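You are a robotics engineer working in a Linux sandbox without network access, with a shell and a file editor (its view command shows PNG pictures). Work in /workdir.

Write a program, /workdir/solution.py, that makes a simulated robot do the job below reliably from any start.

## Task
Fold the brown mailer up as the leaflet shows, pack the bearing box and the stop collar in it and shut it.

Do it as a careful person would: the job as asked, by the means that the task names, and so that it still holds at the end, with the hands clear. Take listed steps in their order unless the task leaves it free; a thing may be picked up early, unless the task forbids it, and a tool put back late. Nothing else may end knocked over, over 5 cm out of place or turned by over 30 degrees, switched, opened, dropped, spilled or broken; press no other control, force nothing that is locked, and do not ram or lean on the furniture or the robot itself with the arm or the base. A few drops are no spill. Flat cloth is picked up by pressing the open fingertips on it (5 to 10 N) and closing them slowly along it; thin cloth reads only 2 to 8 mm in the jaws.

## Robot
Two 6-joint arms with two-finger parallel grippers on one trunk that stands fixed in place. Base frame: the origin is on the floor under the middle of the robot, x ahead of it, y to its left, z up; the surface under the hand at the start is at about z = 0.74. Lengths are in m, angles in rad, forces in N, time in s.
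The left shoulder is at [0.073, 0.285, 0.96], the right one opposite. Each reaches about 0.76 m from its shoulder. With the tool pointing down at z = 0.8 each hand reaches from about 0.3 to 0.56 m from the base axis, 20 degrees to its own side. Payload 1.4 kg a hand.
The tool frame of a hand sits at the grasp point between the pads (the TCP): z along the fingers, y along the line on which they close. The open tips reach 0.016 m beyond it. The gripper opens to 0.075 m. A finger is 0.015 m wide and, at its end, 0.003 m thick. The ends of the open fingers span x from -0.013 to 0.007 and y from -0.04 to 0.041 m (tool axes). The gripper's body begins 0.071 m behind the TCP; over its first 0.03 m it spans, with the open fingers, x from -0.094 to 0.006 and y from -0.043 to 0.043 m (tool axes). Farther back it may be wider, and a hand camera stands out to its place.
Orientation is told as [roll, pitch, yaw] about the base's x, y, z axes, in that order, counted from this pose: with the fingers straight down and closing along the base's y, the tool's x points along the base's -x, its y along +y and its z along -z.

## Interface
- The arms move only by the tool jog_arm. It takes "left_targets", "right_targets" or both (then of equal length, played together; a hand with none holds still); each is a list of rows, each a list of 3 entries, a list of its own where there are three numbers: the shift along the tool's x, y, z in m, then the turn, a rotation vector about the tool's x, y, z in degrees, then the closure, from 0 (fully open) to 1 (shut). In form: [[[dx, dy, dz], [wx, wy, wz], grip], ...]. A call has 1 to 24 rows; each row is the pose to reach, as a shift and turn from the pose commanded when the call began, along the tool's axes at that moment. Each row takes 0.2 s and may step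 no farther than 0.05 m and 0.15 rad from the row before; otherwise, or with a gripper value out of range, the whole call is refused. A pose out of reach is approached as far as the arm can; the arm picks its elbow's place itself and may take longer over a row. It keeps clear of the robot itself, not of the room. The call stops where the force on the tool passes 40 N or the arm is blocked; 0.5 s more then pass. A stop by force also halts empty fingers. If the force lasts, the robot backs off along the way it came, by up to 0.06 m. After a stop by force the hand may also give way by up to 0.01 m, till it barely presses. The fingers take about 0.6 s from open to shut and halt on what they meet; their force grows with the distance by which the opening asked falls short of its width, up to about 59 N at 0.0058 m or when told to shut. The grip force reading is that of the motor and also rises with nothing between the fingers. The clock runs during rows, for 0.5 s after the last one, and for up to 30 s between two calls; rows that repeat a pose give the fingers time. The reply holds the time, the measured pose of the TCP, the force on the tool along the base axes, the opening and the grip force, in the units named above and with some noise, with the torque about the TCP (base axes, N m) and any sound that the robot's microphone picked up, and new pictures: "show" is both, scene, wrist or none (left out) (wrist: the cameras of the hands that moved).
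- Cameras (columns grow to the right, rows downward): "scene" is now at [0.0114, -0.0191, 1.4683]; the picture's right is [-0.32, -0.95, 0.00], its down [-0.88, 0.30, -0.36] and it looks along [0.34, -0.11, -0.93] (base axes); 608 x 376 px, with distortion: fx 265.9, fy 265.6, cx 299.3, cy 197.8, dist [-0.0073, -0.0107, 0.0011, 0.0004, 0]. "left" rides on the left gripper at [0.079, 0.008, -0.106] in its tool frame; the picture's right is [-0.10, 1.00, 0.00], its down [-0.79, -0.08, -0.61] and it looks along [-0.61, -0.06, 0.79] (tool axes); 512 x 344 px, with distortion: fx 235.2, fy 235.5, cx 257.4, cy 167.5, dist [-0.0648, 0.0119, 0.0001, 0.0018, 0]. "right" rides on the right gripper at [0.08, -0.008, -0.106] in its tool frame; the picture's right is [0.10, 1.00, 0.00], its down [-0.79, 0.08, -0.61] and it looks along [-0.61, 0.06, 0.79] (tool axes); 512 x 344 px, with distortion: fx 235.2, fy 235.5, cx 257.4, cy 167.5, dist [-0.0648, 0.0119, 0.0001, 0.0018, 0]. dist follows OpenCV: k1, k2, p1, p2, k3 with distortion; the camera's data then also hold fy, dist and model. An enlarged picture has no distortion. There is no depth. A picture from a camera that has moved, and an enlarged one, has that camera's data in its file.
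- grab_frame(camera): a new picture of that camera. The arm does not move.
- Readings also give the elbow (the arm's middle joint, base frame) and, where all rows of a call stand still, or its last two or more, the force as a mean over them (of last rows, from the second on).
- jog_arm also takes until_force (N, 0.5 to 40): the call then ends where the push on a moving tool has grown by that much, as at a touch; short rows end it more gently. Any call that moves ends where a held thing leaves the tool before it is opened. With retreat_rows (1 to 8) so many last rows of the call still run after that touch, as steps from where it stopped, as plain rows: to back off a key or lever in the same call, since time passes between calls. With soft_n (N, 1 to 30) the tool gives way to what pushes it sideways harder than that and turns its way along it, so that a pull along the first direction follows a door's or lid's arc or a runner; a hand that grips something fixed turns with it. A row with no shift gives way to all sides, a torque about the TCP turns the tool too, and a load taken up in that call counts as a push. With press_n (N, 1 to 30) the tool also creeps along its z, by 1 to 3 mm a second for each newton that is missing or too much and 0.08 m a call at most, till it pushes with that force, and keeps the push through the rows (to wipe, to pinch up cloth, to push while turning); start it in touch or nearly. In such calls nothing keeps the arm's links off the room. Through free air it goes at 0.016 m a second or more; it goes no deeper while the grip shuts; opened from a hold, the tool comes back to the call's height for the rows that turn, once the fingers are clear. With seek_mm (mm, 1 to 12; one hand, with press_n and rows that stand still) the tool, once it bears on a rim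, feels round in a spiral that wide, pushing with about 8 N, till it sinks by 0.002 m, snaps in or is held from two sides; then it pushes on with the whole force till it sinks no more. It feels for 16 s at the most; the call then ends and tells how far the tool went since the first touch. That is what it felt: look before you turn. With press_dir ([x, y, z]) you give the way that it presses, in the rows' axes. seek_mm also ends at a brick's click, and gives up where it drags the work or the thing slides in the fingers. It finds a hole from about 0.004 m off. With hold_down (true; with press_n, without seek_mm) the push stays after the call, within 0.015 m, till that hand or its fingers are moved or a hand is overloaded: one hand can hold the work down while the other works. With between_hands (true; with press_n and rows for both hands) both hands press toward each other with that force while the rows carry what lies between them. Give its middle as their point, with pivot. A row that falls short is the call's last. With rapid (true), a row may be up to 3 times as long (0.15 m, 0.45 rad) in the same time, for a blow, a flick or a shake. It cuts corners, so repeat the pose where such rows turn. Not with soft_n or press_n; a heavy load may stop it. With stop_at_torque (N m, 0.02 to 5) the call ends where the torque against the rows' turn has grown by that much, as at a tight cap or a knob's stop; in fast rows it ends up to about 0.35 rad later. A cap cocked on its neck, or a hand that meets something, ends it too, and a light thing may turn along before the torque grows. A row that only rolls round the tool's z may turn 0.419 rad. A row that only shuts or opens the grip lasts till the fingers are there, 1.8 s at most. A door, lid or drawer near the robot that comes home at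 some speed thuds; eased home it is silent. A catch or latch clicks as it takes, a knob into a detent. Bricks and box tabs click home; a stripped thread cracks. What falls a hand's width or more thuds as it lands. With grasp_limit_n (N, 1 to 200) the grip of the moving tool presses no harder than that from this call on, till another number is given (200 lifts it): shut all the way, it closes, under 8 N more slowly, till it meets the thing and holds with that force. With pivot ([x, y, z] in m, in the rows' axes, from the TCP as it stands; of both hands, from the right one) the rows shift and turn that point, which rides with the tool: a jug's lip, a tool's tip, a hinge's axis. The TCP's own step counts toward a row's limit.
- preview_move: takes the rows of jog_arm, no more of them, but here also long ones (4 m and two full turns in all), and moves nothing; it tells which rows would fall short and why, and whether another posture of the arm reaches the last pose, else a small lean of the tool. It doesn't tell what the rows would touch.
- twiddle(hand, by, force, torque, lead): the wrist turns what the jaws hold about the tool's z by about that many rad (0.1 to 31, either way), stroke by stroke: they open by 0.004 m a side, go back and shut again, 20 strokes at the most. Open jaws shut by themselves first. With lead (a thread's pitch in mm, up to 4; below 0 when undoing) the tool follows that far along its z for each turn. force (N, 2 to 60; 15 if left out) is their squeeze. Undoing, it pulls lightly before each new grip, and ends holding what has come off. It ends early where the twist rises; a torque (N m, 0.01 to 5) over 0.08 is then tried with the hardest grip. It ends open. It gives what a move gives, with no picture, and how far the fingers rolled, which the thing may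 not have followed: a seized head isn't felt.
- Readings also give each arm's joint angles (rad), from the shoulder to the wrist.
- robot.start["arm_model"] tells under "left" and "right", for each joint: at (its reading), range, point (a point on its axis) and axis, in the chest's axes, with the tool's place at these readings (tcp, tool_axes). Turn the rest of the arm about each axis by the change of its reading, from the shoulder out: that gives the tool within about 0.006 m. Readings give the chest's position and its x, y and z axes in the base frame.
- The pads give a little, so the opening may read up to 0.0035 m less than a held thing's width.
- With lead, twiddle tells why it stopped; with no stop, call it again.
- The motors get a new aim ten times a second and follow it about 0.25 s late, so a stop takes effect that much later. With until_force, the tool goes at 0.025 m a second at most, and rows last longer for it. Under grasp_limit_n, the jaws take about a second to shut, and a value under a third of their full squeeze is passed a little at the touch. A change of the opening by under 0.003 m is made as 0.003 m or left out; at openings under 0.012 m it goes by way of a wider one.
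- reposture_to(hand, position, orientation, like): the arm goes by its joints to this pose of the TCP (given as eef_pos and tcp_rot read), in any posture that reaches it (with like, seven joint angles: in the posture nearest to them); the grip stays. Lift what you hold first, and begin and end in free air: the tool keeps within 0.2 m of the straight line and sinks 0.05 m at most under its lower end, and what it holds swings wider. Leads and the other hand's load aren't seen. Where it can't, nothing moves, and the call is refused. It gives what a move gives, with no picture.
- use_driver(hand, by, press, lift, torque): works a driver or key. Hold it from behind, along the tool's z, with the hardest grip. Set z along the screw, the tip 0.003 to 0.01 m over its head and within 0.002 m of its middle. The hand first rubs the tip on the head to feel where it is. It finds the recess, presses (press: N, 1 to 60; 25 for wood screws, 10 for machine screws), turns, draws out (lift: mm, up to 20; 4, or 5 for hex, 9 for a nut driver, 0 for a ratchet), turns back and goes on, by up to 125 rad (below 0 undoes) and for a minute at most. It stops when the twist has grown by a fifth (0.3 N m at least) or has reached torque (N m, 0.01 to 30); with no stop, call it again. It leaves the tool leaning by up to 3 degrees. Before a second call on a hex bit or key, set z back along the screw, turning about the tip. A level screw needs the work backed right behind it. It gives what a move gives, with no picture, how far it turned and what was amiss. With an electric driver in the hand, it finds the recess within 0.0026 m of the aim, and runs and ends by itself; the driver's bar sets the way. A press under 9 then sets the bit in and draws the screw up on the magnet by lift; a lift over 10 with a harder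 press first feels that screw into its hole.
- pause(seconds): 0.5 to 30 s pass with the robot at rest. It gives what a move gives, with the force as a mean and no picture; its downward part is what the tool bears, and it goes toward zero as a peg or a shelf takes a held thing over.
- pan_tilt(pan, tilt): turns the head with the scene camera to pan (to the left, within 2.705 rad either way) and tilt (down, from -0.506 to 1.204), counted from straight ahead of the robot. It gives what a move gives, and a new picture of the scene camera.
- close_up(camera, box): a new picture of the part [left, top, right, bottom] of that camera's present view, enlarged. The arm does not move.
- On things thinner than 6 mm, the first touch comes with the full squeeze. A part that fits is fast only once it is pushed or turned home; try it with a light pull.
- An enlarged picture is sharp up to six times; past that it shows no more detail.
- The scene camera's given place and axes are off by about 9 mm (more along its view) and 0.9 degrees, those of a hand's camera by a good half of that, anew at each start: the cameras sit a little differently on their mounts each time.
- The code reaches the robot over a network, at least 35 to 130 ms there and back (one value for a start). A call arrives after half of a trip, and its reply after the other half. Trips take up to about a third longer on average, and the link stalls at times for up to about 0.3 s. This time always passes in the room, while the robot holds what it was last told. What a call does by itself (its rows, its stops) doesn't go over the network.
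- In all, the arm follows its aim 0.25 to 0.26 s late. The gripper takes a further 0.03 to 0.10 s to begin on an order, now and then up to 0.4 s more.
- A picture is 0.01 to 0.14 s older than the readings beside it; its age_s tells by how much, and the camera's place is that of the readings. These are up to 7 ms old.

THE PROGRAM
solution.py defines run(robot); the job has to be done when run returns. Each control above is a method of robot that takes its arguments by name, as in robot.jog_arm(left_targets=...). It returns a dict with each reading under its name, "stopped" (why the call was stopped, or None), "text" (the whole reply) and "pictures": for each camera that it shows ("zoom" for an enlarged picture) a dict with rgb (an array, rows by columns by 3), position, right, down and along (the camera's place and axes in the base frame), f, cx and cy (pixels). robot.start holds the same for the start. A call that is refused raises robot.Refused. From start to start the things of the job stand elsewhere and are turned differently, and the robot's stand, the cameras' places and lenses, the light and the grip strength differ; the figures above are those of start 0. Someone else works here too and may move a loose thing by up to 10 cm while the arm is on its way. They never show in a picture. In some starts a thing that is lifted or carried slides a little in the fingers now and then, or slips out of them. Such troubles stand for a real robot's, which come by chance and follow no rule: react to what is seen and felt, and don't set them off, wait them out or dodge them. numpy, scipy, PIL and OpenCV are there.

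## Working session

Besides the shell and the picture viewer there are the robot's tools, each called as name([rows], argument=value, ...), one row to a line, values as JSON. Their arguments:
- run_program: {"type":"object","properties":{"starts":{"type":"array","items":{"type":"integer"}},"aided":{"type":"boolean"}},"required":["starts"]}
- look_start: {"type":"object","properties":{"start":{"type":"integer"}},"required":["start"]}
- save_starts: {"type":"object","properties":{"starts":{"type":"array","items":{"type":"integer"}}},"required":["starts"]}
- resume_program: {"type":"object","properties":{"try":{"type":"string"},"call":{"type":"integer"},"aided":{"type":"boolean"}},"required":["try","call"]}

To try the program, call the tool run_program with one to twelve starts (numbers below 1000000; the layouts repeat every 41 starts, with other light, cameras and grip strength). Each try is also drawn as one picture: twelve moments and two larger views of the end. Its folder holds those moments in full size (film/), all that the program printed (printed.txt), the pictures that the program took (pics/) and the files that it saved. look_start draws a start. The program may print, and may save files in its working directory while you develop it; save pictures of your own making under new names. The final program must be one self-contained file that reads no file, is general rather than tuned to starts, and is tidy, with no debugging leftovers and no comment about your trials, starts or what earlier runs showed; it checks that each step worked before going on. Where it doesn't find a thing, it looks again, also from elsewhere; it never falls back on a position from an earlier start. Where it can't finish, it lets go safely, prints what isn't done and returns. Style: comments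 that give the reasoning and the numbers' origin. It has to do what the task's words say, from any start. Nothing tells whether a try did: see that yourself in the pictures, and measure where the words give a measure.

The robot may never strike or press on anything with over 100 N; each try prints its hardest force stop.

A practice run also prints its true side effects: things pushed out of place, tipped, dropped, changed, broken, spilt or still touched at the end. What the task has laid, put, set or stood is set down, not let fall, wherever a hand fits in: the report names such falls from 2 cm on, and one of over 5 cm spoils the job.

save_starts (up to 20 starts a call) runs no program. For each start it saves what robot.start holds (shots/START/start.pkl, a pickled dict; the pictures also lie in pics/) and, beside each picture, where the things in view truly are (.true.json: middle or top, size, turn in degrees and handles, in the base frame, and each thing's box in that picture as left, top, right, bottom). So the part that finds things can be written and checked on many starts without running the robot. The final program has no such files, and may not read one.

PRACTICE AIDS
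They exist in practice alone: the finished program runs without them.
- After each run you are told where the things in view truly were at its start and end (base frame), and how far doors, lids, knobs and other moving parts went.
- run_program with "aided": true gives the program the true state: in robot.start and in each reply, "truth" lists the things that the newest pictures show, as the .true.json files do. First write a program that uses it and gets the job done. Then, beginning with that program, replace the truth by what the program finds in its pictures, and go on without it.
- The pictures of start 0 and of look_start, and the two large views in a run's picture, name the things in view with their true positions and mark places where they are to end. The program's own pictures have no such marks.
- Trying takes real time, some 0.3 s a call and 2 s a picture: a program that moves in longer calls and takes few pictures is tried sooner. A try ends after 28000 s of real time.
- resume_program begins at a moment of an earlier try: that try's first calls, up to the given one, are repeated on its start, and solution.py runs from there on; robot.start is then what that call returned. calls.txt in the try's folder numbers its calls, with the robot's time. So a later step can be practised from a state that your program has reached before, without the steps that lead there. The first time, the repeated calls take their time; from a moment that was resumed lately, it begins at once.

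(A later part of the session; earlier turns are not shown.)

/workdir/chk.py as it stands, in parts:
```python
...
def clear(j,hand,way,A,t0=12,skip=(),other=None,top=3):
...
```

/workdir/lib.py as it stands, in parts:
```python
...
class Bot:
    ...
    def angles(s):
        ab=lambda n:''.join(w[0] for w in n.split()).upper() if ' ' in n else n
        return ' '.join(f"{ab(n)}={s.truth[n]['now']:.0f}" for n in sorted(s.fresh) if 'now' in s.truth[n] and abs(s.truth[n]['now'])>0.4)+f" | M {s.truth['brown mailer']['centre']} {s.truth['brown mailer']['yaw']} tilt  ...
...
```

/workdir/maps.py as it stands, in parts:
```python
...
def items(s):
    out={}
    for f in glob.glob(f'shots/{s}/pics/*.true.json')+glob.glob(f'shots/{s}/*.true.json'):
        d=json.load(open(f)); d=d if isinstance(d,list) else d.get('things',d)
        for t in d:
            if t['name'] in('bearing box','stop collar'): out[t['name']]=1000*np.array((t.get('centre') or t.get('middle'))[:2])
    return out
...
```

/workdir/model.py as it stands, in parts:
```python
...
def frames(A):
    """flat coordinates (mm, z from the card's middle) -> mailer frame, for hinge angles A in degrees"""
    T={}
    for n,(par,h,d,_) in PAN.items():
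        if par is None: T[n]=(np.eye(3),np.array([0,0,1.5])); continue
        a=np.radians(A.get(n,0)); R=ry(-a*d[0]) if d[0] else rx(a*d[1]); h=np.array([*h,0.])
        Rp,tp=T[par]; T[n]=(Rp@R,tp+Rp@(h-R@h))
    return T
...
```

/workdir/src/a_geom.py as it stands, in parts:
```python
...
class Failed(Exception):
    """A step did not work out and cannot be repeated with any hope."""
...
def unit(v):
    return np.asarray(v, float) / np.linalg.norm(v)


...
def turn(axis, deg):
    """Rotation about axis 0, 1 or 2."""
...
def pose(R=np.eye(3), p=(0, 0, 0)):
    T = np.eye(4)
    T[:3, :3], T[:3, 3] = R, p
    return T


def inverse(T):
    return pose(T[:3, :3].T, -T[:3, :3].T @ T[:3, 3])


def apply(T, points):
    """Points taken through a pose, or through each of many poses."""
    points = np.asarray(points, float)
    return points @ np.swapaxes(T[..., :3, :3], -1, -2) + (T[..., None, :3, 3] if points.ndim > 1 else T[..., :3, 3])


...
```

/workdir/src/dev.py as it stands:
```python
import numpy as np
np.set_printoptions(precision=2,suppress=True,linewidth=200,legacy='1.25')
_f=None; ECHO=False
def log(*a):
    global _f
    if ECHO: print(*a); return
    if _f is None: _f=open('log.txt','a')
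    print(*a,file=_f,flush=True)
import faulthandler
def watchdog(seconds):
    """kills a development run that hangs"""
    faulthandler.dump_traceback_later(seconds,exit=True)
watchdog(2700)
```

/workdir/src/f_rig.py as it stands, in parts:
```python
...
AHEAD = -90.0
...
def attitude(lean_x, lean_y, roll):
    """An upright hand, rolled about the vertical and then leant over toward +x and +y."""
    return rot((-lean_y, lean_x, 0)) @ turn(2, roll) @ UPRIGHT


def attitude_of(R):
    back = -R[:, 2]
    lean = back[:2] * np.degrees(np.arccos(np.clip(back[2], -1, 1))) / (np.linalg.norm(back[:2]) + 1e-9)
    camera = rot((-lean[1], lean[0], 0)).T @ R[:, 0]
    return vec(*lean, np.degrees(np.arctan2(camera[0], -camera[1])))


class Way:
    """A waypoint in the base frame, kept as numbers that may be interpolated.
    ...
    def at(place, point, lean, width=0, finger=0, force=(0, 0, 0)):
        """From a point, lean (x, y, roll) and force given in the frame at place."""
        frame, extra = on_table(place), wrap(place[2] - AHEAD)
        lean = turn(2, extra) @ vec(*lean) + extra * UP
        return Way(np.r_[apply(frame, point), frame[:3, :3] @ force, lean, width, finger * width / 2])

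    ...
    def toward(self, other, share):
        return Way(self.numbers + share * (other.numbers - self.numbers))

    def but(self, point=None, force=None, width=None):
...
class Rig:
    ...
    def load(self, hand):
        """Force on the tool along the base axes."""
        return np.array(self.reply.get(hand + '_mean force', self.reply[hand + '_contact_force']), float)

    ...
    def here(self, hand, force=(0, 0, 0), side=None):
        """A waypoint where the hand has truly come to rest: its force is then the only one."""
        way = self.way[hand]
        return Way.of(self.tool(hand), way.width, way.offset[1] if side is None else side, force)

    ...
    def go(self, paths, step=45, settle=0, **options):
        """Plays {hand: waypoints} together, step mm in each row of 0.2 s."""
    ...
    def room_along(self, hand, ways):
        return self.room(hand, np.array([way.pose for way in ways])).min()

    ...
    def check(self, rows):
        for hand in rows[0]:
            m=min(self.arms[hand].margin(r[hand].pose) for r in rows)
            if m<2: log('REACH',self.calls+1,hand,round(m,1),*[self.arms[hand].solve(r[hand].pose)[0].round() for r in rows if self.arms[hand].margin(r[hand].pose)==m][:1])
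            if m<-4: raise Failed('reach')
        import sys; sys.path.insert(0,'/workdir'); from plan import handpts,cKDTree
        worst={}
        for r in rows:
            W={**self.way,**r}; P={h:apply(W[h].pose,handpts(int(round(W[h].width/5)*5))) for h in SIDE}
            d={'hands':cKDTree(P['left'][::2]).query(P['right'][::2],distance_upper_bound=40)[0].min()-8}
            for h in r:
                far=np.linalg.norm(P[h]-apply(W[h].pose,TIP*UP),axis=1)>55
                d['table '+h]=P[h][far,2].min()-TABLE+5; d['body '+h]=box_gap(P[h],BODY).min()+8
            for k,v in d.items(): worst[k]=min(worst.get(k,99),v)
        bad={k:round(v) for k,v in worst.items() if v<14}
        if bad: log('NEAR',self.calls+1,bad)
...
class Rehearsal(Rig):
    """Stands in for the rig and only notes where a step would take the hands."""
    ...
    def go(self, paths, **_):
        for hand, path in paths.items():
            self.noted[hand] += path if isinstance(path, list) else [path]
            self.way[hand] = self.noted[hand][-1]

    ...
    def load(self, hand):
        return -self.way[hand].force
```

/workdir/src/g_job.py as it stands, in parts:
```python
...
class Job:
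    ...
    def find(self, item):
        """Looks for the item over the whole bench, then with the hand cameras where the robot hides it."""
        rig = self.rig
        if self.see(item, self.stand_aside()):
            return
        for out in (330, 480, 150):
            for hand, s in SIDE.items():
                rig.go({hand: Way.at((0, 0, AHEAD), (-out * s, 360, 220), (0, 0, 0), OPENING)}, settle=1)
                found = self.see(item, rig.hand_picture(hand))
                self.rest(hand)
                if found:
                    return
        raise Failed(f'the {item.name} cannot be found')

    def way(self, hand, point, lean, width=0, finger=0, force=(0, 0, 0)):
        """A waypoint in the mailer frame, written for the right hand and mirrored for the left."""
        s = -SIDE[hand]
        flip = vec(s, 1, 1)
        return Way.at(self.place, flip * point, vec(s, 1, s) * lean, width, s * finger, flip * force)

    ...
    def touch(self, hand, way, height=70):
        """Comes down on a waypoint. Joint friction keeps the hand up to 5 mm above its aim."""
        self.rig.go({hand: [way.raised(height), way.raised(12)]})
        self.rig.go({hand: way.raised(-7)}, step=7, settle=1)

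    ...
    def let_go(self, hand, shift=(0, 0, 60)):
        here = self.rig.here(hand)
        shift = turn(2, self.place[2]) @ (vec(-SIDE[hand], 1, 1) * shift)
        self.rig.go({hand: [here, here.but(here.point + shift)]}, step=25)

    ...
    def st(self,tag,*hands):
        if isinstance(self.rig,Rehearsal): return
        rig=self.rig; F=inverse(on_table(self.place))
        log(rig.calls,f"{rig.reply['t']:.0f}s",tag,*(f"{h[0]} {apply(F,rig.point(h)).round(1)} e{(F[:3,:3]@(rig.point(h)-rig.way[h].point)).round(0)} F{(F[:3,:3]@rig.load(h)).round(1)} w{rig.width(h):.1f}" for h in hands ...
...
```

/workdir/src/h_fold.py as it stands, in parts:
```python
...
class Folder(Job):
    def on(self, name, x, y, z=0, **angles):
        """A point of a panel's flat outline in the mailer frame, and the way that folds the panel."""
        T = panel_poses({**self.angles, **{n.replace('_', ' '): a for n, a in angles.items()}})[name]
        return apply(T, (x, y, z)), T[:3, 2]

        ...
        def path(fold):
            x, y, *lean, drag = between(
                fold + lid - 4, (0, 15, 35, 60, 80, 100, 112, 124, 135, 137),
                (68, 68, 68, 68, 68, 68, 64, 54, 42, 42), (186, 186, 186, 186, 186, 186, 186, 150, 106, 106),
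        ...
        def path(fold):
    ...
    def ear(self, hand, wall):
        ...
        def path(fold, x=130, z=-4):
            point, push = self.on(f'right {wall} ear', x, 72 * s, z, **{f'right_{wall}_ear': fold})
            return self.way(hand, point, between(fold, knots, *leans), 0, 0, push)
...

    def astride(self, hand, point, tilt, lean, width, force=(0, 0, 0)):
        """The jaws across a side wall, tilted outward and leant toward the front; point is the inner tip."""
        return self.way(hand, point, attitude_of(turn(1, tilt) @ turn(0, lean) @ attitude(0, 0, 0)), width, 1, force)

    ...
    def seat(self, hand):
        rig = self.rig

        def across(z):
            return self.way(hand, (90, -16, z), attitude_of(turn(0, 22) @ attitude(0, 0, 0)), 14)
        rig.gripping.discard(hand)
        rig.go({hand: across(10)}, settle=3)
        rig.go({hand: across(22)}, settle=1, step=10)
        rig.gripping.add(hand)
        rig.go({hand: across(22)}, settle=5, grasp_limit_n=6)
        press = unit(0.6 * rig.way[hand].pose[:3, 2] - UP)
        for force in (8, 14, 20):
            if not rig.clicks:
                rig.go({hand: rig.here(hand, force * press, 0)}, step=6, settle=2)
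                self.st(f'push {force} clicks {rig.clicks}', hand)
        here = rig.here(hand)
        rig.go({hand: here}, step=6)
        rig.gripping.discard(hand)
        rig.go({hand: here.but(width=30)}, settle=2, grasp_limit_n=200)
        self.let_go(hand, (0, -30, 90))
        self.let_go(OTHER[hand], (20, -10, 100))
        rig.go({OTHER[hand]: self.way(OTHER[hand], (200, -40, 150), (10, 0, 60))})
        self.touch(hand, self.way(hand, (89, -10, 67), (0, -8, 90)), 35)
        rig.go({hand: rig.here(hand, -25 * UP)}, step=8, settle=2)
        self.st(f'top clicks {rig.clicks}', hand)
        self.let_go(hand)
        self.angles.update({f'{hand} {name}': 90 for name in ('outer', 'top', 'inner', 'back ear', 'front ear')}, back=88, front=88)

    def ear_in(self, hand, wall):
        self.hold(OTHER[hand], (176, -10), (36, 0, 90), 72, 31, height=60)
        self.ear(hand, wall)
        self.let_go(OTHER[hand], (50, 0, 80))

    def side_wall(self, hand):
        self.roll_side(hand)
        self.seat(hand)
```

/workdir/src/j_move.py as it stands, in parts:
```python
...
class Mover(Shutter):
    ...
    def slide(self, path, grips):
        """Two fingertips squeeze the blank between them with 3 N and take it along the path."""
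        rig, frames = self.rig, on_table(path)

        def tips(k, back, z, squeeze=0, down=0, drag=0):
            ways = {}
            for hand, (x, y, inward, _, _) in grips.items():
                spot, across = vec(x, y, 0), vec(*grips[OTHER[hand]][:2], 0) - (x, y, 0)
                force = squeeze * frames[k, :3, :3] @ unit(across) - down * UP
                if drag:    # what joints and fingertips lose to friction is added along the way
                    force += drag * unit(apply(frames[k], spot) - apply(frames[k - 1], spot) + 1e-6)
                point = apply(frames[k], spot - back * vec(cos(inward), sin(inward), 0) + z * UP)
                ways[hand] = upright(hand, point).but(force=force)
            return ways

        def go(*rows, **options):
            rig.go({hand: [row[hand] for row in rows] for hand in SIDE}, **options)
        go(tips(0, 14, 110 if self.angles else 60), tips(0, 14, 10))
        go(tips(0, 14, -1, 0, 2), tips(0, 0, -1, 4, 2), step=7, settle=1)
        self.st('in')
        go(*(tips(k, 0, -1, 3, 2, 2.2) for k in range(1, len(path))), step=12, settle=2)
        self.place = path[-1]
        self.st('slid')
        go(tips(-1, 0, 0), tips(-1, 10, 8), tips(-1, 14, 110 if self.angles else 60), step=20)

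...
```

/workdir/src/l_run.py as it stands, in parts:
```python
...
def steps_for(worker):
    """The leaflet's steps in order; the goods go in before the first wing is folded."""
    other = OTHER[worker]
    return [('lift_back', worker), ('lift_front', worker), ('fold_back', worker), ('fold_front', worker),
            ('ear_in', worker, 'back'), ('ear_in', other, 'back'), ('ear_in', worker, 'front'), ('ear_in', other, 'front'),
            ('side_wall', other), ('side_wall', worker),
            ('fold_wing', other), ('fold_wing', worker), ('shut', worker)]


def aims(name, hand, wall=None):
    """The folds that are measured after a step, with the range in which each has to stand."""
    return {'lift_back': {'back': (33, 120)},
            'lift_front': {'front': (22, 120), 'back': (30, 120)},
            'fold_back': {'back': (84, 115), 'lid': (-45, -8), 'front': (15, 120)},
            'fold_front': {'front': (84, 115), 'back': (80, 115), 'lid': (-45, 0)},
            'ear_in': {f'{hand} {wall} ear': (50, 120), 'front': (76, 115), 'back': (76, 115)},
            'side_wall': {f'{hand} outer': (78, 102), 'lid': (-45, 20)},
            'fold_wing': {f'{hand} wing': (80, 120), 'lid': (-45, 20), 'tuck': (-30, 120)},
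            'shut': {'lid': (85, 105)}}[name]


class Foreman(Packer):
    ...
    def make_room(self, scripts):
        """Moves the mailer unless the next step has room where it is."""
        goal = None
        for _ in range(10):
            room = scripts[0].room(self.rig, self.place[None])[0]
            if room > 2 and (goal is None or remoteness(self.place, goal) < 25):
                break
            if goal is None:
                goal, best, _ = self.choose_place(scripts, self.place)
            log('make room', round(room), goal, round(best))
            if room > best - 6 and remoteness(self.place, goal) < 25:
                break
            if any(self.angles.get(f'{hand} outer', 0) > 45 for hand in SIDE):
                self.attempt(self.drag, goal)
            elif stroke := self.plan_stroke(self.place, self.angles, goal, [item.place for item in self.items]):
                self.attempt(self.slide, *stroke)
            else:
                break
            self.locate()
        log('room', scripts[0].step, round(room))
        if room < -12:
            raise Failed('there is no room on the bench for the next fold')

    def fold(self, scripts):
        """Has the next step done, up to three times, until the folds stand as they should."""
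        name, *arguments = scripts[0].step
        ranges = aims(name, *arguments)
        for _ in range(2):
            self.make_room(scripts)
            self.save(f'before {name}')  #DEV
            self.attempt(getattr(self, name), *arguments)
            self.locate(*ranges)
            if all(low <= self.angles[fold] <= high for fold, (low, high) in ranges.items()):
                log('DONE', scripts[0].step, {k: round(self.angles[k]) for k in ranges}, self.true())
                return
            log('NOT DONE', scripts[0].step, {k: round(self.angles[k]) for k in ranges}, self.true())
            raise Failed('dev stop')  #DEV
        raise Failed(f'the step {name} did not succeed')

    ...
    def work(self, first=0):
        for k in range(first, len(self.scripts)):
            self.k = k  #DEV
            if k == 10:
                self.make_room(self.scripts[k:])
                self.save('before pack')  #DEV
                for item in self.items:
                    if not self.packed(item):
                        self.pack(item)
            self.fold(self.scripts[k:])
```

View /workdir/v/m.png

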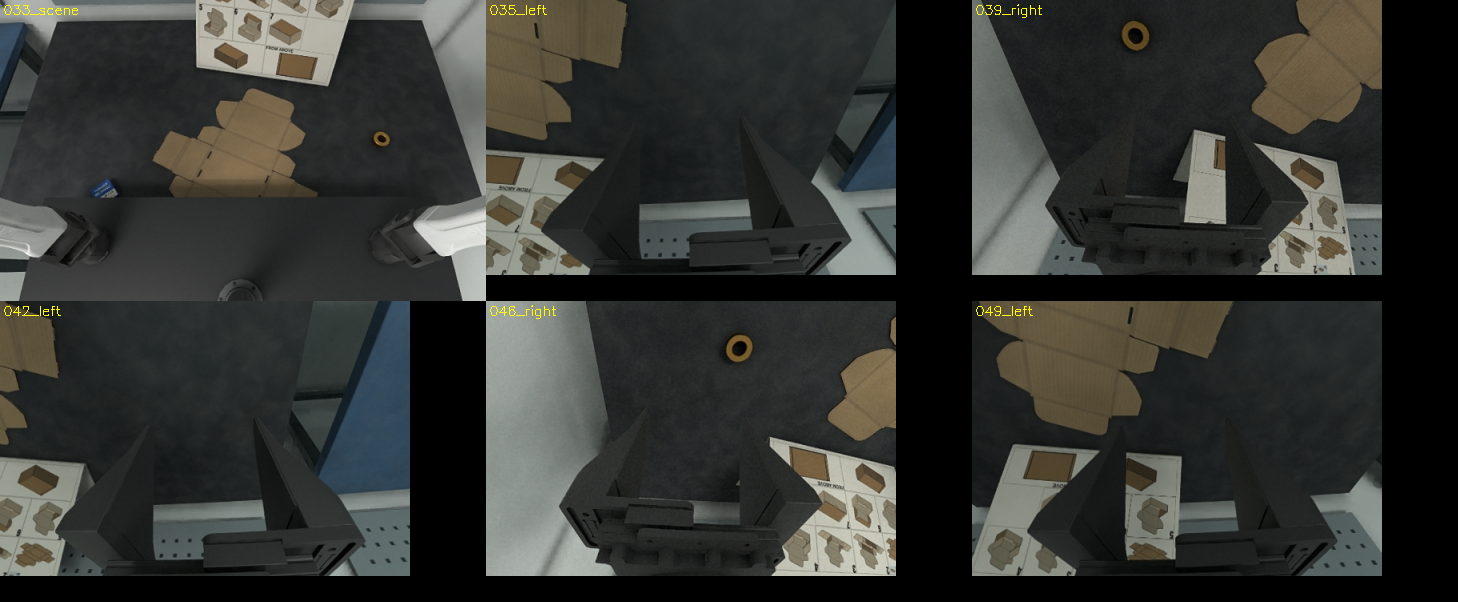

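```bash
cd /workdir; python3 - <<'E'
def sub(p,a,b):
    s=open(p).read(); assert a in s,(p,a); open(p,'w').write(s.replace(a,b))
sub('src/g_job.py','''        for out in (330, 480, 150):
            for hand, s in SIDE.items():
                rig.go({hand: Way.at((0, 0, AHEAD), (-out * s, 360, 220), (0, 0, 0), OPENING)}, settle=1)''','''        for out, roll in ((470, 70), (180, -60), (330, 0), (150, 75)):
            for hand, s in SIDE.items():
                rig.go({hand: Way.at((0, 0, AHEAD), (-out * s, 330, 200), (0, 0, -roll * s), OPENING)}, settle=1)''')
sub('src/f_rig.py',"            if m<-4: raise Failed('reach')\n","")
sub('src/j_move.py','''        def tips(k, back, z, squeeze=0, down=0, drag=0):''','''        def tips(k, back, z, squeeze=0, down=0, drag=None):''')
sub('src/j_move.py','''                force = squeeze * frames[k, :3, :3] @ unit(across) - down * UP
                if drag:    # what joints and fingertips lose to friction is added along the way
                    force += drag * unit(apply(frames[k], spot) - apply(frames[k - 1], spot) + 1e-6)
''','''                force = squeeze * frames[k, :3, :3] @ unit(across) - down * UP + (drag[hand] if drag else 0)
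''')
sub('src/j_move.py','''        go(*(tips(k, 0, -1, 3, 2, 2.2) for k in range(1, len(path))), step=12, settle=2)
        self.place = path[-1]
        self.st('slid')
''','''        # Joints and fingertips lose 1 to 3 N to friction: the least is added at once, the rest as the tips lag.
        tracks = {hand: apply(frames @ inverse(frames[0]), rig.point(hand)) * (1, 1, 0) for hand in SIDE}
        drags = [{hand: 1.2 * unit(track[k] - track[k - 1] + 1e-6) for hand, track in tracks.items()} for k in range(len(path))]
        go(*(tips(k, 0, -1, 3, 2, drags[k]) for k in range(1, len(path))), step=12, settle=1)
        drag = drags[-1]
        for _ in range(5):
            lag = {hand: track[-1] - rig.point(hand) * (1, 1, 0) for hand, track in tracks.items()}
            line = unit(tracks['left'][-1] - tracks['right'][-1])
            slack = line * ((lag['left'] - lag['right']) @ line) / 2       # mere squeeze
            lag = {hand: lag[hand] - s * slack for hand, s in SIDE.items()}
            log('  lag', *(v[:2].round() for v in lag.values()))
            if max(map(np.linalg.norm, lag.values())) < 3:
                break
            drag = {hand: drag[hand] + 0.17 * lag[hand] for hand in SIDE}
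            go(tips(-1, 0, -1, 3, 2, drag), step=6, settle=1)
        self.place = path[-1]
        self.st('slid')
''')
sub('src/h_fold.py','''            point, push = self.on(f'right {wall} ear', x, 72 * s, z, **{f'right_{wall}_ear': fold})''','''            y = np.interp(fold, knots, (72, 76, 82, 86, 80, 74, 70))
            point, push = self.on(f'right {wall} ear', x, y * s, z, **{f'right_{wall}_ear': fold})''')
sub('src/h_fold.py','''    def astride(self, hand, point, tilt''','''    def stand_wall(self, hand, wall):
        """Takes a wall by one of its ears and tips it in until the ear stands on the base.

        Folding the ears leaves the walls leaning out by up to 8 degrees, and a crease's friction
        keeps them so. The ears' top edges are then too high for the side walls to roll over."""
        rig, s = self.rig, (-1 if wall == 'front' else 1)
        start, bent = min(self.angles[wall], 90), np.clip(self.angles[f'{hand} {wall} ear'], 70, 95)

        def astride(fold, down=0):
            point, _ = self.on(f'right {wall} ear', 120, 99 * s, **{wall: fold, f'right_{wall}_ear': bent})
            lean = (28 if s > 0 else 6) + s * (fold - 90)
            return self.way(hand, point, attitude_of(turn(0, lean) @ attitude(0, 0, s * (90 - bent))), 34, 0, -down * UP)
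        above = astride(start).but(astride(start).point - 55 * astride(start).pose[:3, 2])
        rig.go({hand: above})
        rig.go({hand: astride(start)}, step=15, settle=1)
        rig.gripping.add(hand)
        rig.go({hand: astride(start)}, settle=4, grasp_limit_n=15)
        self.st('ear held', hand)
        rig.go({hand: [astride((start + 96) / 2, 2), astride(96, 4)]}, step=5, settle=2)
        self.st('stood', hand)
        rig.gripping.discard(hand)
        rig.go({hand: rig.here(hand)}, settle=3, grasp_limit_n=200)
        rig.go({hand: above}, step=25)
        self.angles[wall] = 90

    def stand_walls(self, hand):
        for wall in ('back', 'front'):
            self.stand_wall(hand, wall)

    def astride(self, hand, point, tilt''')
sub('src/h_fold.py','''        rig.go({OTHER[hand]: self.way(OTHER[hand], (200, -40, 150), (10, 0, 60))})
        self.touch(hand, self.way(hand, (89, -10, 67), (0, -8, 90)), 35)
        rig.go({hand: rig.here(hand, -25 * UP)}, step=8, settle=2)
        self.st(f'top clicks {rig.clicks}', hand)
        self.let_go(hand)
        self.angles.update({f'{hand} {name}': 90 for name in ('outer', 'top', 'inner', 'back ear', 'front ear')}, back=88, front=88)
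''','''        self.angles.update({f'{hand} {name}': 90 for name in ('outer', 'top', 'inner', 'back ear', 'front ear')}, back=88, front=88)

    def press_home(self, hand):
        rig = self.rig
        self.touch(hand, self.way(hand, (89, -10, 67), (0, -8, 90)), 35)
        rig.go({hand: rig.here(hand, -25 * UP)}, step=8, settle=2)
        self.st(f'top clicks {rig.clicks}', hand)
        self.let_go(hand)
''')
sub('src/l_run.py','''            ('side_wall', other), ('side_wall', worker),
''','''            ('stand_walls', other), ('side_wall', other), ('press_home', other), ('side_wall', worker), ('press_home', worker),
''')
sub('src/l_run.py','''            'side_wall': {''','''            'stand_walls': {'front': (85, 115), 'back': (85, 115)},
            'press_home': {f'{hand} outer': (84, 96)},
            'side_wall': {''')
sub('src/l_run.py',"'front': (76, 115), 'back': (76, 115)}","'front': (70, 115), 'back': (70, 115)}")
sub('src/l_run.py',"            if k == 10:","            if k == PACKING:")
sub('src/l_run.py','''def aims(''','''PACKING = 13


def aims(''')
sub('src/l_run.py',"if room > 2 and (goal is None","if room > 5 and (goal is None")
sub('src/l_run.py',"            raise Failed('dev stop')  #DEV\n","            if name not in ('stand_walls',): raise Failed('dev stop')  #DEV\n            return  #DEV\n")
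E
cat > /tmp/d1.py <<'E'
import sys; sys.path.insert(0,'/workdir/src'); sys.path.insert(0,'/workdir')
from chk import *
from l_run import *
import dev; dev.watchdog(100)
j=load('074_start6',251,Foreman); real=j.rig; A=dict(j.angles); print(j.place,{k:round(v) for k,v in A.items()})
for hand in SIDE:
    j.angles=dict(A); j.rig=Rehearsal(real); j.stand_walls(hand); W=j.rig.noted[hand]; j.rig=real
    for k,w in enumerate(W):
        if k%7 in(0,1,4): print(hand[0],clear(j,hand,w,A,t0=35,skip=(f'{hand} back ear' if k<7 else f'{hand} front ear',)))
for out, roll in ((470, 70), (180, -60), (330, 0), (150, 75)):
    w=Way.at((0, 0, AHEAD), (out, 330, 200), (0, 0, roll), OPENING); print(out,roll,real.room_along('right',[real.way['right'].toward(w,t) for t in np.linspace(0,1,6)]).round())
E
timeout 120 python3 /tmp/d1.py; rm -f log.txt; cat src/i_shut.py
```

```text
[445.92 -48.94 -94.13] {'back': 84, 'right wing': 20, 'front': 98, 'lid': -25, 'left back ear': 83, 'right back ear': 81, 'left front ear': 85, 'right front ear': 85}
l [-94  11  98] [  0 -22  -7]  | tab=134 ik=43
l [-94  31  47] [  0 -22  -7] LW=19@41 lid=20@36 back=21@36 | tab=83 ik=47
l [-94  22  41] [  0 -34  -7] LFE=21@39 lid=33@36 back=33@36 | tab=71 ik=67
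l [-93 -32  99] [ 0 -6  5]  | tab=132 ik=24
l [-93 -27  44] [ 0 -6  5] front=15@36 LBE=26@42 lid=36@131 | tab=77 ik=33
l [-93 -22  41] [0 0 5] lid=18@131 LBE=19@42 LW=19@125 | tab=71 ik=22
r [95 11 98] [  0 -22   9]  | tab=134 ik=55
r [95 31 47] [  0 -22   9] RW=8@58 lid=20@36 back=21@36 | tab=83 ik=63
r [95 23 41] [  0 -34   9] RFE=20@39 RW=26@58 lid=33@38 | tab=70 ik=59
r [ 93 -32  99] [ 0 -6 -5]  | tab=132 ik=37
r [ 93 -27  44] [ 0 -6 -5] front=16@36 RW=23@126 RBE=26@42 | tab=77 ik=46
r [ 93 -22  41] [ 0  0 -5] RW=6@126 lid=16@131 RBE=19@42 | tab=71 ik=38
470 70 42.0
180 -60 42.0
330 0 42.0
150 75 42.0
from h_fold import *  #DEV


def facing(back, jaw):
    """Lean and roll of a hand whose wrist lies toward back and whose finger 1 lies toward jaw."""
    z = -unit(back)
    y = unit(jaw - (jaw @ z) * z)
    return attitude_of(np.column_stack([np.cross(y, z), y, z]))


class Shutter(Folder):
    def on_wall(self, hand):
        way = self.way(hand, (91, -22, WALL + CARD), (30, -8, 0))
        self.touch(hand, way, 50)
        self.rig.go({hand: self.rig.here(hand, 26 * unit(0.4 * way.pose[:3, 2] - UP))}, step=14, settle=1)
        self.st('on wall', hand)

    def at_tuck(self, hand, lid, fold, slant, width=20, back=0, shift=0):
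        T = panel_poses({**self.angles, 'lid': lid, 'tuck': fold})['tuck']
        wrist = vec(sin(slant), cos(slant), 0)
        lean = facing(T[:3, :3] @ wrist, T[:3, 2])
        return self.way(hand, apply(T, (35, TUCK_Y + 21, shift) + back * wrist), lean, width)

    def take_tuck(self, hand, tilt, slant, squeeze):
        rig, lid = self.rig, self.angles['lid'] - 4
        fold = max(tilt - lid, self.angles.get('tuck', 0))
        shift = -0.3 * (fold - self.angles.get('tuck', 0))
        rig.go({hand: [self.at_tuck(hand, lid, fold + 20, slant, OPENING, 110, shift - 16),
                       self.at_tuck(hand, lid, fold, slant, OPENING, 70, shift)]})
        rig.go({hand: [self.at_tuck(hand, lid, fold, slant, OPENING, 0, shift), self.at_tuck(hand, lid, fold, slant, 45, 0, -2)]}, step=15)
        rig.gripping.add(hand)
        rig.go({hand: rig.way[hand]}, settle=4, grasp_limit_n=squeeze)
        self.st('gripped', hand)
        self.angles['lid'] = lid
        return lid

    def leave_tuck(self, hand):
        rig = self.rig
        rig.go({hand: rig.here(hand)}, step=10)
        rig.gripping.discard(hand)
        here = rig.here(hand).but(width=60)
        rig.go({hand: here}, settle=3, grasp_limit_n=200)
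        rig.go({hand: here.but(here.point - 75 * here.pose[:3, 2])}, step=25)

    def fold_wing(self, hand):
        self.take_tuck(OTHER[hand], 2, 58, 45)
        self.crease_wing(hand)
        self.leave_tuck(OTHER[hand])

    def bend_tuck(self, hand):
        self.on_wall(OTHER[hand])
        lid = self.take_tuck(hand, 19, 35, 30)
        self.rig.go({hand: self.at_tuck(hand, min(lid, -25), 106, 35)}, step=15, settle=1)
        self.st('bent', hand)
        self.rig.go({hand: self.at_tuck(hand, lid, 58, 35)}, step=15)
        self.leave_tuck(hand)
        self.angles['tuck'] = 56

    def crease_wing(self, hand, gap=14):
        rig, R = self.rig, turn(0, max(self.angles['back'] + self.angles['lid'] + 2, 71))
        lean = facing(R @ (cos(28), sin(28), 0), -R[:, 2])

        def path(fold, out=38, off=3):
            point, push = self.on('right wing', WING_X + out, LID_Y + 66, -off, right_wing=fold)
            return self.way(hand, point, lean, np.interp(fold, (15, 70, 110, 140), (0, 62, 62, 44)), -1, push)
        rig.go({hand: [path(0, 90, -20).but(force=0), path(0, 80, 12).but(force=0)]})
        rig.go({hand: path(0, 38, 12).but(force=0)}, step=20)
        self.st('behind', hand)
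        self.bend(hand, path, 0, 138, 0.8, 7, stride=18)
        rig.go({hand: path(162).but(force=2 * path(162).force, width=36)}, step=8, settle=1)
        self.st('deep', hand)
        middle = Way.of(rig.way[hand].pose, 36)
        rig.go({hand: middle.but(width=gap)}, settle=3)
        self.st('pinched', hand)
        rig.go({hand: middle.but(width=70)}, settle=3)
        rig.go({hand: [path(110).but(force=0), path(80, 38, 12).but(force=0), path(80, 38, 50).but(force=0)]}, step=15)
        self.angles[hand + ' wing'] = 90

    def lower_lid(self, hand):
        rig, start = self.rig, self.angles['lid']

        def path(lid, off=4, x=64):
            point, push = self.on('lid', x, LID_Y + 85, -off, lid=lid)
            return self.way(hand, point, (np.interp(lid, (10, 70), (52, 30)), -7, 0), 0, 0, push)
        rig.go({hand: [path(start, -30, 150).but(force=0), path(start, 26, 110).but(force=0), path(start, 26).but(force=0)]}, step=30)
        reached = self.bend(hand, path, start, 78, 0.8, 6, stride=18)
        self.ease(hand, path, reached, 25)
        self.let_go(hand, (60, 0, 50))
        self.angles['lid'] = 40
        return reached

    def tuck_in(self, hand):
        rig, start = self.rig, self.angles['lid']

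        def finger(lid, fold, off=2.5):
            point, push = self.on('tuck', -12, TUCK_Y + 38, -off, lid=lid, tuck=fold)
            return self.way(hand, point, (26, -24, 90), 56, 1, push)

        def path(fold):
            return finger(np.interp(fold, (56, 112), (start, 53)), fold)
        rig.go({hand: [finger(start, 56, 70).but(force=0), finger(start, 56, 14).but(force=0)]}, step=30)
        self.bend(hand, path, 56, 110, 0.5, 7, stride=15)
        force = rig.way[hand].force
        for lid in (55, 60, 65, 70, 71, 71):
            way = finger(lid, 114)
            force = force + 0.14 * (way.point - rig.point(hand))
            rig.go({hand: way.but(force=force)}, step=5, settle=1)
            self.st(f'enter {lid} {force.round(1)}', hand)
        rig.go({hand: rig.here(hand, force - 3 * UP, -way.offset[1])}, step=5, settle=1)
        self.st('rear', hand)

        def presser(lid, force):
            point, push = self.on('lid', -12, LID_Y + 58, -2.5, lid=lid)
            return self.way(hand, point, (18, 0, 90), OPENING, -1, force * push)
        for lid, force in ((78, 6), (91, 9), (91, 16)):
            rig.go({hand: presser(lid, force)}, step=7, settle=1)
            self.st(f'lid {lid} clicks {rig.clicks}', hand)
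        self.let_go(hand)
        self.angles.update(lid=90, tuck=90)

    def shut(self, hand):
        self.bend_tuck(hand)
        self.rest(hand)
        self.locate('lid', 'tuck')
        self.lower_lid(hand)
        self.rest(hand)
        self.locate('lid', 'tuck')
        self.tuck_in(hand)
        self.let_go(OTHER[hand], (40, 0, 60))
```

```bash
cd /workdir && cat solution.py && wc -l src/*.py && cat src/dev.py && cat src/l_run.py
```

```text
import sys; sys.path.insert(0,'/workdir/src')
from l_run import *
def run(robot):
    j=Foreman(robot)
    try:
        j.prepare(); j.work(); log('FINISHED')
    except Exception:
        import traceback; log(traceback.format_exc()[-700:])
    finally:
        robot.pan_tilt(pan=2.5,tilt=-0.5)
   113 src/a_geom.py
   136 src/b_arm.py
    89 src/c_mailer.py
   244 src/d_vision.py
    13 src/dev.py
   136 src/e_bench.py
   128 src/e_calib.py
   280 src/f_rig.py
   218 src/g_job.py
   259 src/h_fold.py
   129 src/i_shut.py
   213 src/j_move.py
   137 src/k_goods.py
   175 src/l_run.py
  2270 total
import numpy as np
np.set_printoptions(precision=2,suppress=True,linewidth=200,legacy='1.25')
_f=None; ECHO=False
def log(*a):
    global _f
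    if ECHO: print(*a); return
    if _f is None: _f=open('log.txt','a')
    print(*a,file=_f,flush=True)
import faulthandler
def watchdog(seconds):
    """kills a development run that hangs"""
    faulthandler.dump_traceback_later(seconds,exit=True)
watchdog(2700)
from k_goods import *  #DEV


# ---------------------------------------------------------------- the whole job

def steps_for(worker):
    """The leaflet's steps in order; the goods go in before the first wing is folded."""
    other = OTHER[worker]
    return [('lift_back', worker), ('lift_front', worker), ('fold_back', worker), ('fold_front', worker),
            ('ear_in', worker, 'back'), ('ear_in', other, 'back'), ('ear_in', worker, 'front'), ('ear_in', other, 'front'),
            ('stand_walls', other), ('side_wall', other), ('press_home', other), ('side_wall', worker), ('press_home', worker),
            ('fold_wing', other), ('fold_wing', worker), ('shut', worker)]


PACKING = 13


def aims(name, hand, wall=None):
    """The folds that are measured after a step, with the range in which each has to stand."""
    return {'lift_back': {'back': (33, 120)},
            'lift_front': {'front': (22, 120), 'back': (30, 120)},
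            'fold_back': {'back': (84, 115), 'lid': (-45, -8), 'front': (15, 120)},
            'fold_front': {'front': (84, 115), 'back': (80, 115), 'lid': (-45, 0)},
            'ear_in': {f'{hand} {wall} ear': (50, 120), 'front': (70, 115), 'back': (70, 115)},
            'stand_walls': {'front': (85, 115), 'back': (85, 115)},
            'press_home': {f'{hand} outer': (84, 96)},
            'side_wall': {f'{hand} outer': (78, 102), 'lid': (-45, 20)},
            'fold_wing': {f'{hand} wing': (80, 120), 'lid': (-45, 20), 'tuck': (-30, 120)},
            'shut': {'lid': (85, 105)}}[name]


class Foreman(Packer):
    """Plans where each step is done, has it done, and checks it before the next."""

    def plan(self, worker):
        """Goes through the job in thought: (rating, scripts, outlines of the ground that it takes up)."""
        scripts, states = [], [{}]
        for step in steps_for(worker):
            scripts.append(Script(self, step, states[-1]))
            states.append(scripts[-1].angles)
        place, done, rating, ground = self.place, 0, 0, []
        while done < len(scripts):
            goal, room, count = self.choose_place(scripts[done:], place)
            strokes = self.plan_strokes(place, states[done], goal) if 'right outer' not in states[done] else []
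            if 'right outer' not in states[done]:
                rating -= max(remoteness(strokes[-1][0][-1] if strokes else place, goal) - 10, 0)
            log('plan', worker, scripts[done].step, goal, round(room), count, len(strokes))
            for path, grips in strokes:
                for frame, spot in zip(on_table(path), path):
                    ground += low_card(spot, states[done])
                    ground += [apply(frame, block((-25, 25), (-25, 25), (0,))[[0, 1, 3, 2]] + (*grip[:2], 0)) for grip in grips.values()]
            for script in scripts[done:done + count]:
                if script.step[0] not in ('fold_wing', 'shut'):
                    ground += script.low_parts(goal)
            rating += min(room, 15) - 20 - 3 * max(-room, 0)
            place, done = goal, done + count
        return rating, scripts, ground

    def retreat(self):
        """Opens the jaws a little and draws each hand back along its fingers, then rests."""
        rig = self.rig
        rig.gripping.clear()
        for hand in sorted(SIDE, key=lambda hand: -rig.point(hand)[2]):
            here = Way.of(rig.tool(hand), min(rig.width(hand) + 16 * (rig.width(hand) > 1), OPENING))
            back = here.but(here.point - 70 * here.pose[:3, 2])
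            if here.point[2] < TABLE + 195 or abs(here.point[1]) < 250:
                try:
                    rig.go({hand: [here] * 3 + [back, back.raised(max(TABLE + 130 - back.point[2], 0))]}, step=25, grasp_limit_n=200)
                except Missed:
                    pass
        self.rest()

    def attempt(self, action, *arguments):
        """Does something; if a move is stopped, gets clear so that the state can be looked at."""
        try:
            action(*arguments)
            self.rest()
            return True
        except Missed as trouble:
            log('MISSED', action.__name__, trouble)
            self.retreat()
            return False

    def clear_ground(self, ground):
        """Parks the goods where neither blank nor hands will touch them."""
        grid = self.rig.bench.grid
        distance = grid.distance(grid.fill(ground))
        for item in self.items:
            for tries in range(6):
                if grid.lookup(distance, item.place) > 45 and self.stowing(item)[1] > 5:
                    break
                spot = self.free_spot(item, lambda points: grid.lookup(distance, points))
                log('park', item.name, item.place, spot, grid.lookup(distance, spot))
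                if np.linalg.norm(spot - item.place[:2]) < 20:
                    break
                if not self.attempt(self.park, item, spot):
                    self.find(item)
            else:
                raise Failed(f'the {item.name} could not be moved out of the way')

    def make_room(self, scripts):
        """Moves the mailer unless the next step has room where it is."""
        goal = None
        for _ in range(10):
            room = scripts[0].room(self.rig, self.place[None])[0]
            if room > 5 and (goal is None or remoteness(self.place, goal) < 25):
                break
            if goal is None:
                goal, best, _ = self.choose_place(scripts, self.place)
            log('make room', round(room), goal, round(best))
            if room > best - 6 and remoteness(self.place, goal) < 25:
                break
            if any(self.angles.get(f'{hand} outer', 0) > 45 for hand in SIDE):
                self.attempt(self.drag, goal)
            elif stroke := self.plan_stroke(self.place, self.angles, goal, [item.place for item in self.items]):
                self.attempt(self.slide, *stroke)
            else:
                break
            self.locate()
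        log('room', scripts[0].step, round(room))
        if room < -12:
            raise Failed('there is no room on the bench for the next fold')

    def fold(self, scripts):
        """Has the next step done, up to three times, until the folds stand as they should."""
        name, *arguments = scripts[0].step
        ranges = aims(name, *arguments)
        for _ in range(2):
            self.make_room(scripts)
            self.save(f'before {name}')  #DEV
            self.attempt(getattr(self, name), *arguments)
            self.locate(*ranges)
            if all(low <= self.angles[fold] <= high for fold, (low, high) in ranges.items()):
                log('DONE', scripts[0].step, {k: round(self.angles[k]) for k in ranges}, self.true())
                return
            log('NOT DONE', scripts[0].step, {k: round(self.angles[k]) for k in ranges}, self.true())
            if name not in ('stand_walls',): raise Failed('dev stop')  #DEV
            return  #DEV
        raise Failed(f'the step {name} did not succeed')

    def pack(self, item):
        for _ in range(6):
            if self.stowing(item)[1] < -5:
                ground = self.rig.bench.grid.distance(self.rig.bench.grid.fill(footprint(self.place, {})))
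                self.attempt(self.park, item, self.free_spot(item, lambda points: self.rig.bench.grid.lookup(ground, points) - 60))
            elif not self.attempt(self.stow, item):
                self.locate()
                if not self.packed(item):
                    self.find(item)
            self.locate()
            if self.packed(item):
                return
        raise Failed(f'the {item.name} could not be packed')

    def prepare(self):
        self.survey()
        for item in self.items:
            if not self.see(item, self.rig.overview):
                self.find(item)
        self.rest()
        self.map_reach()
        _, self.scripts, ground = max((self.plan(worker) for worker in ('right', 'left')), key=lambda plan: plan[0])
        self.clear_ground(ground)
        self.locate()

    def work(self, first=0):
        for k in range(first, len(self.scripts)):
            self.k = k  #DEV
            if k == PACKING:
                self.make_room(self.scripts[k:])
                self.save('before pack')  #DEV
                for item in self.items:
                    if not self.packed(item):
                        self.pack(item)
            self.fold(self.scripts[k:])
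```

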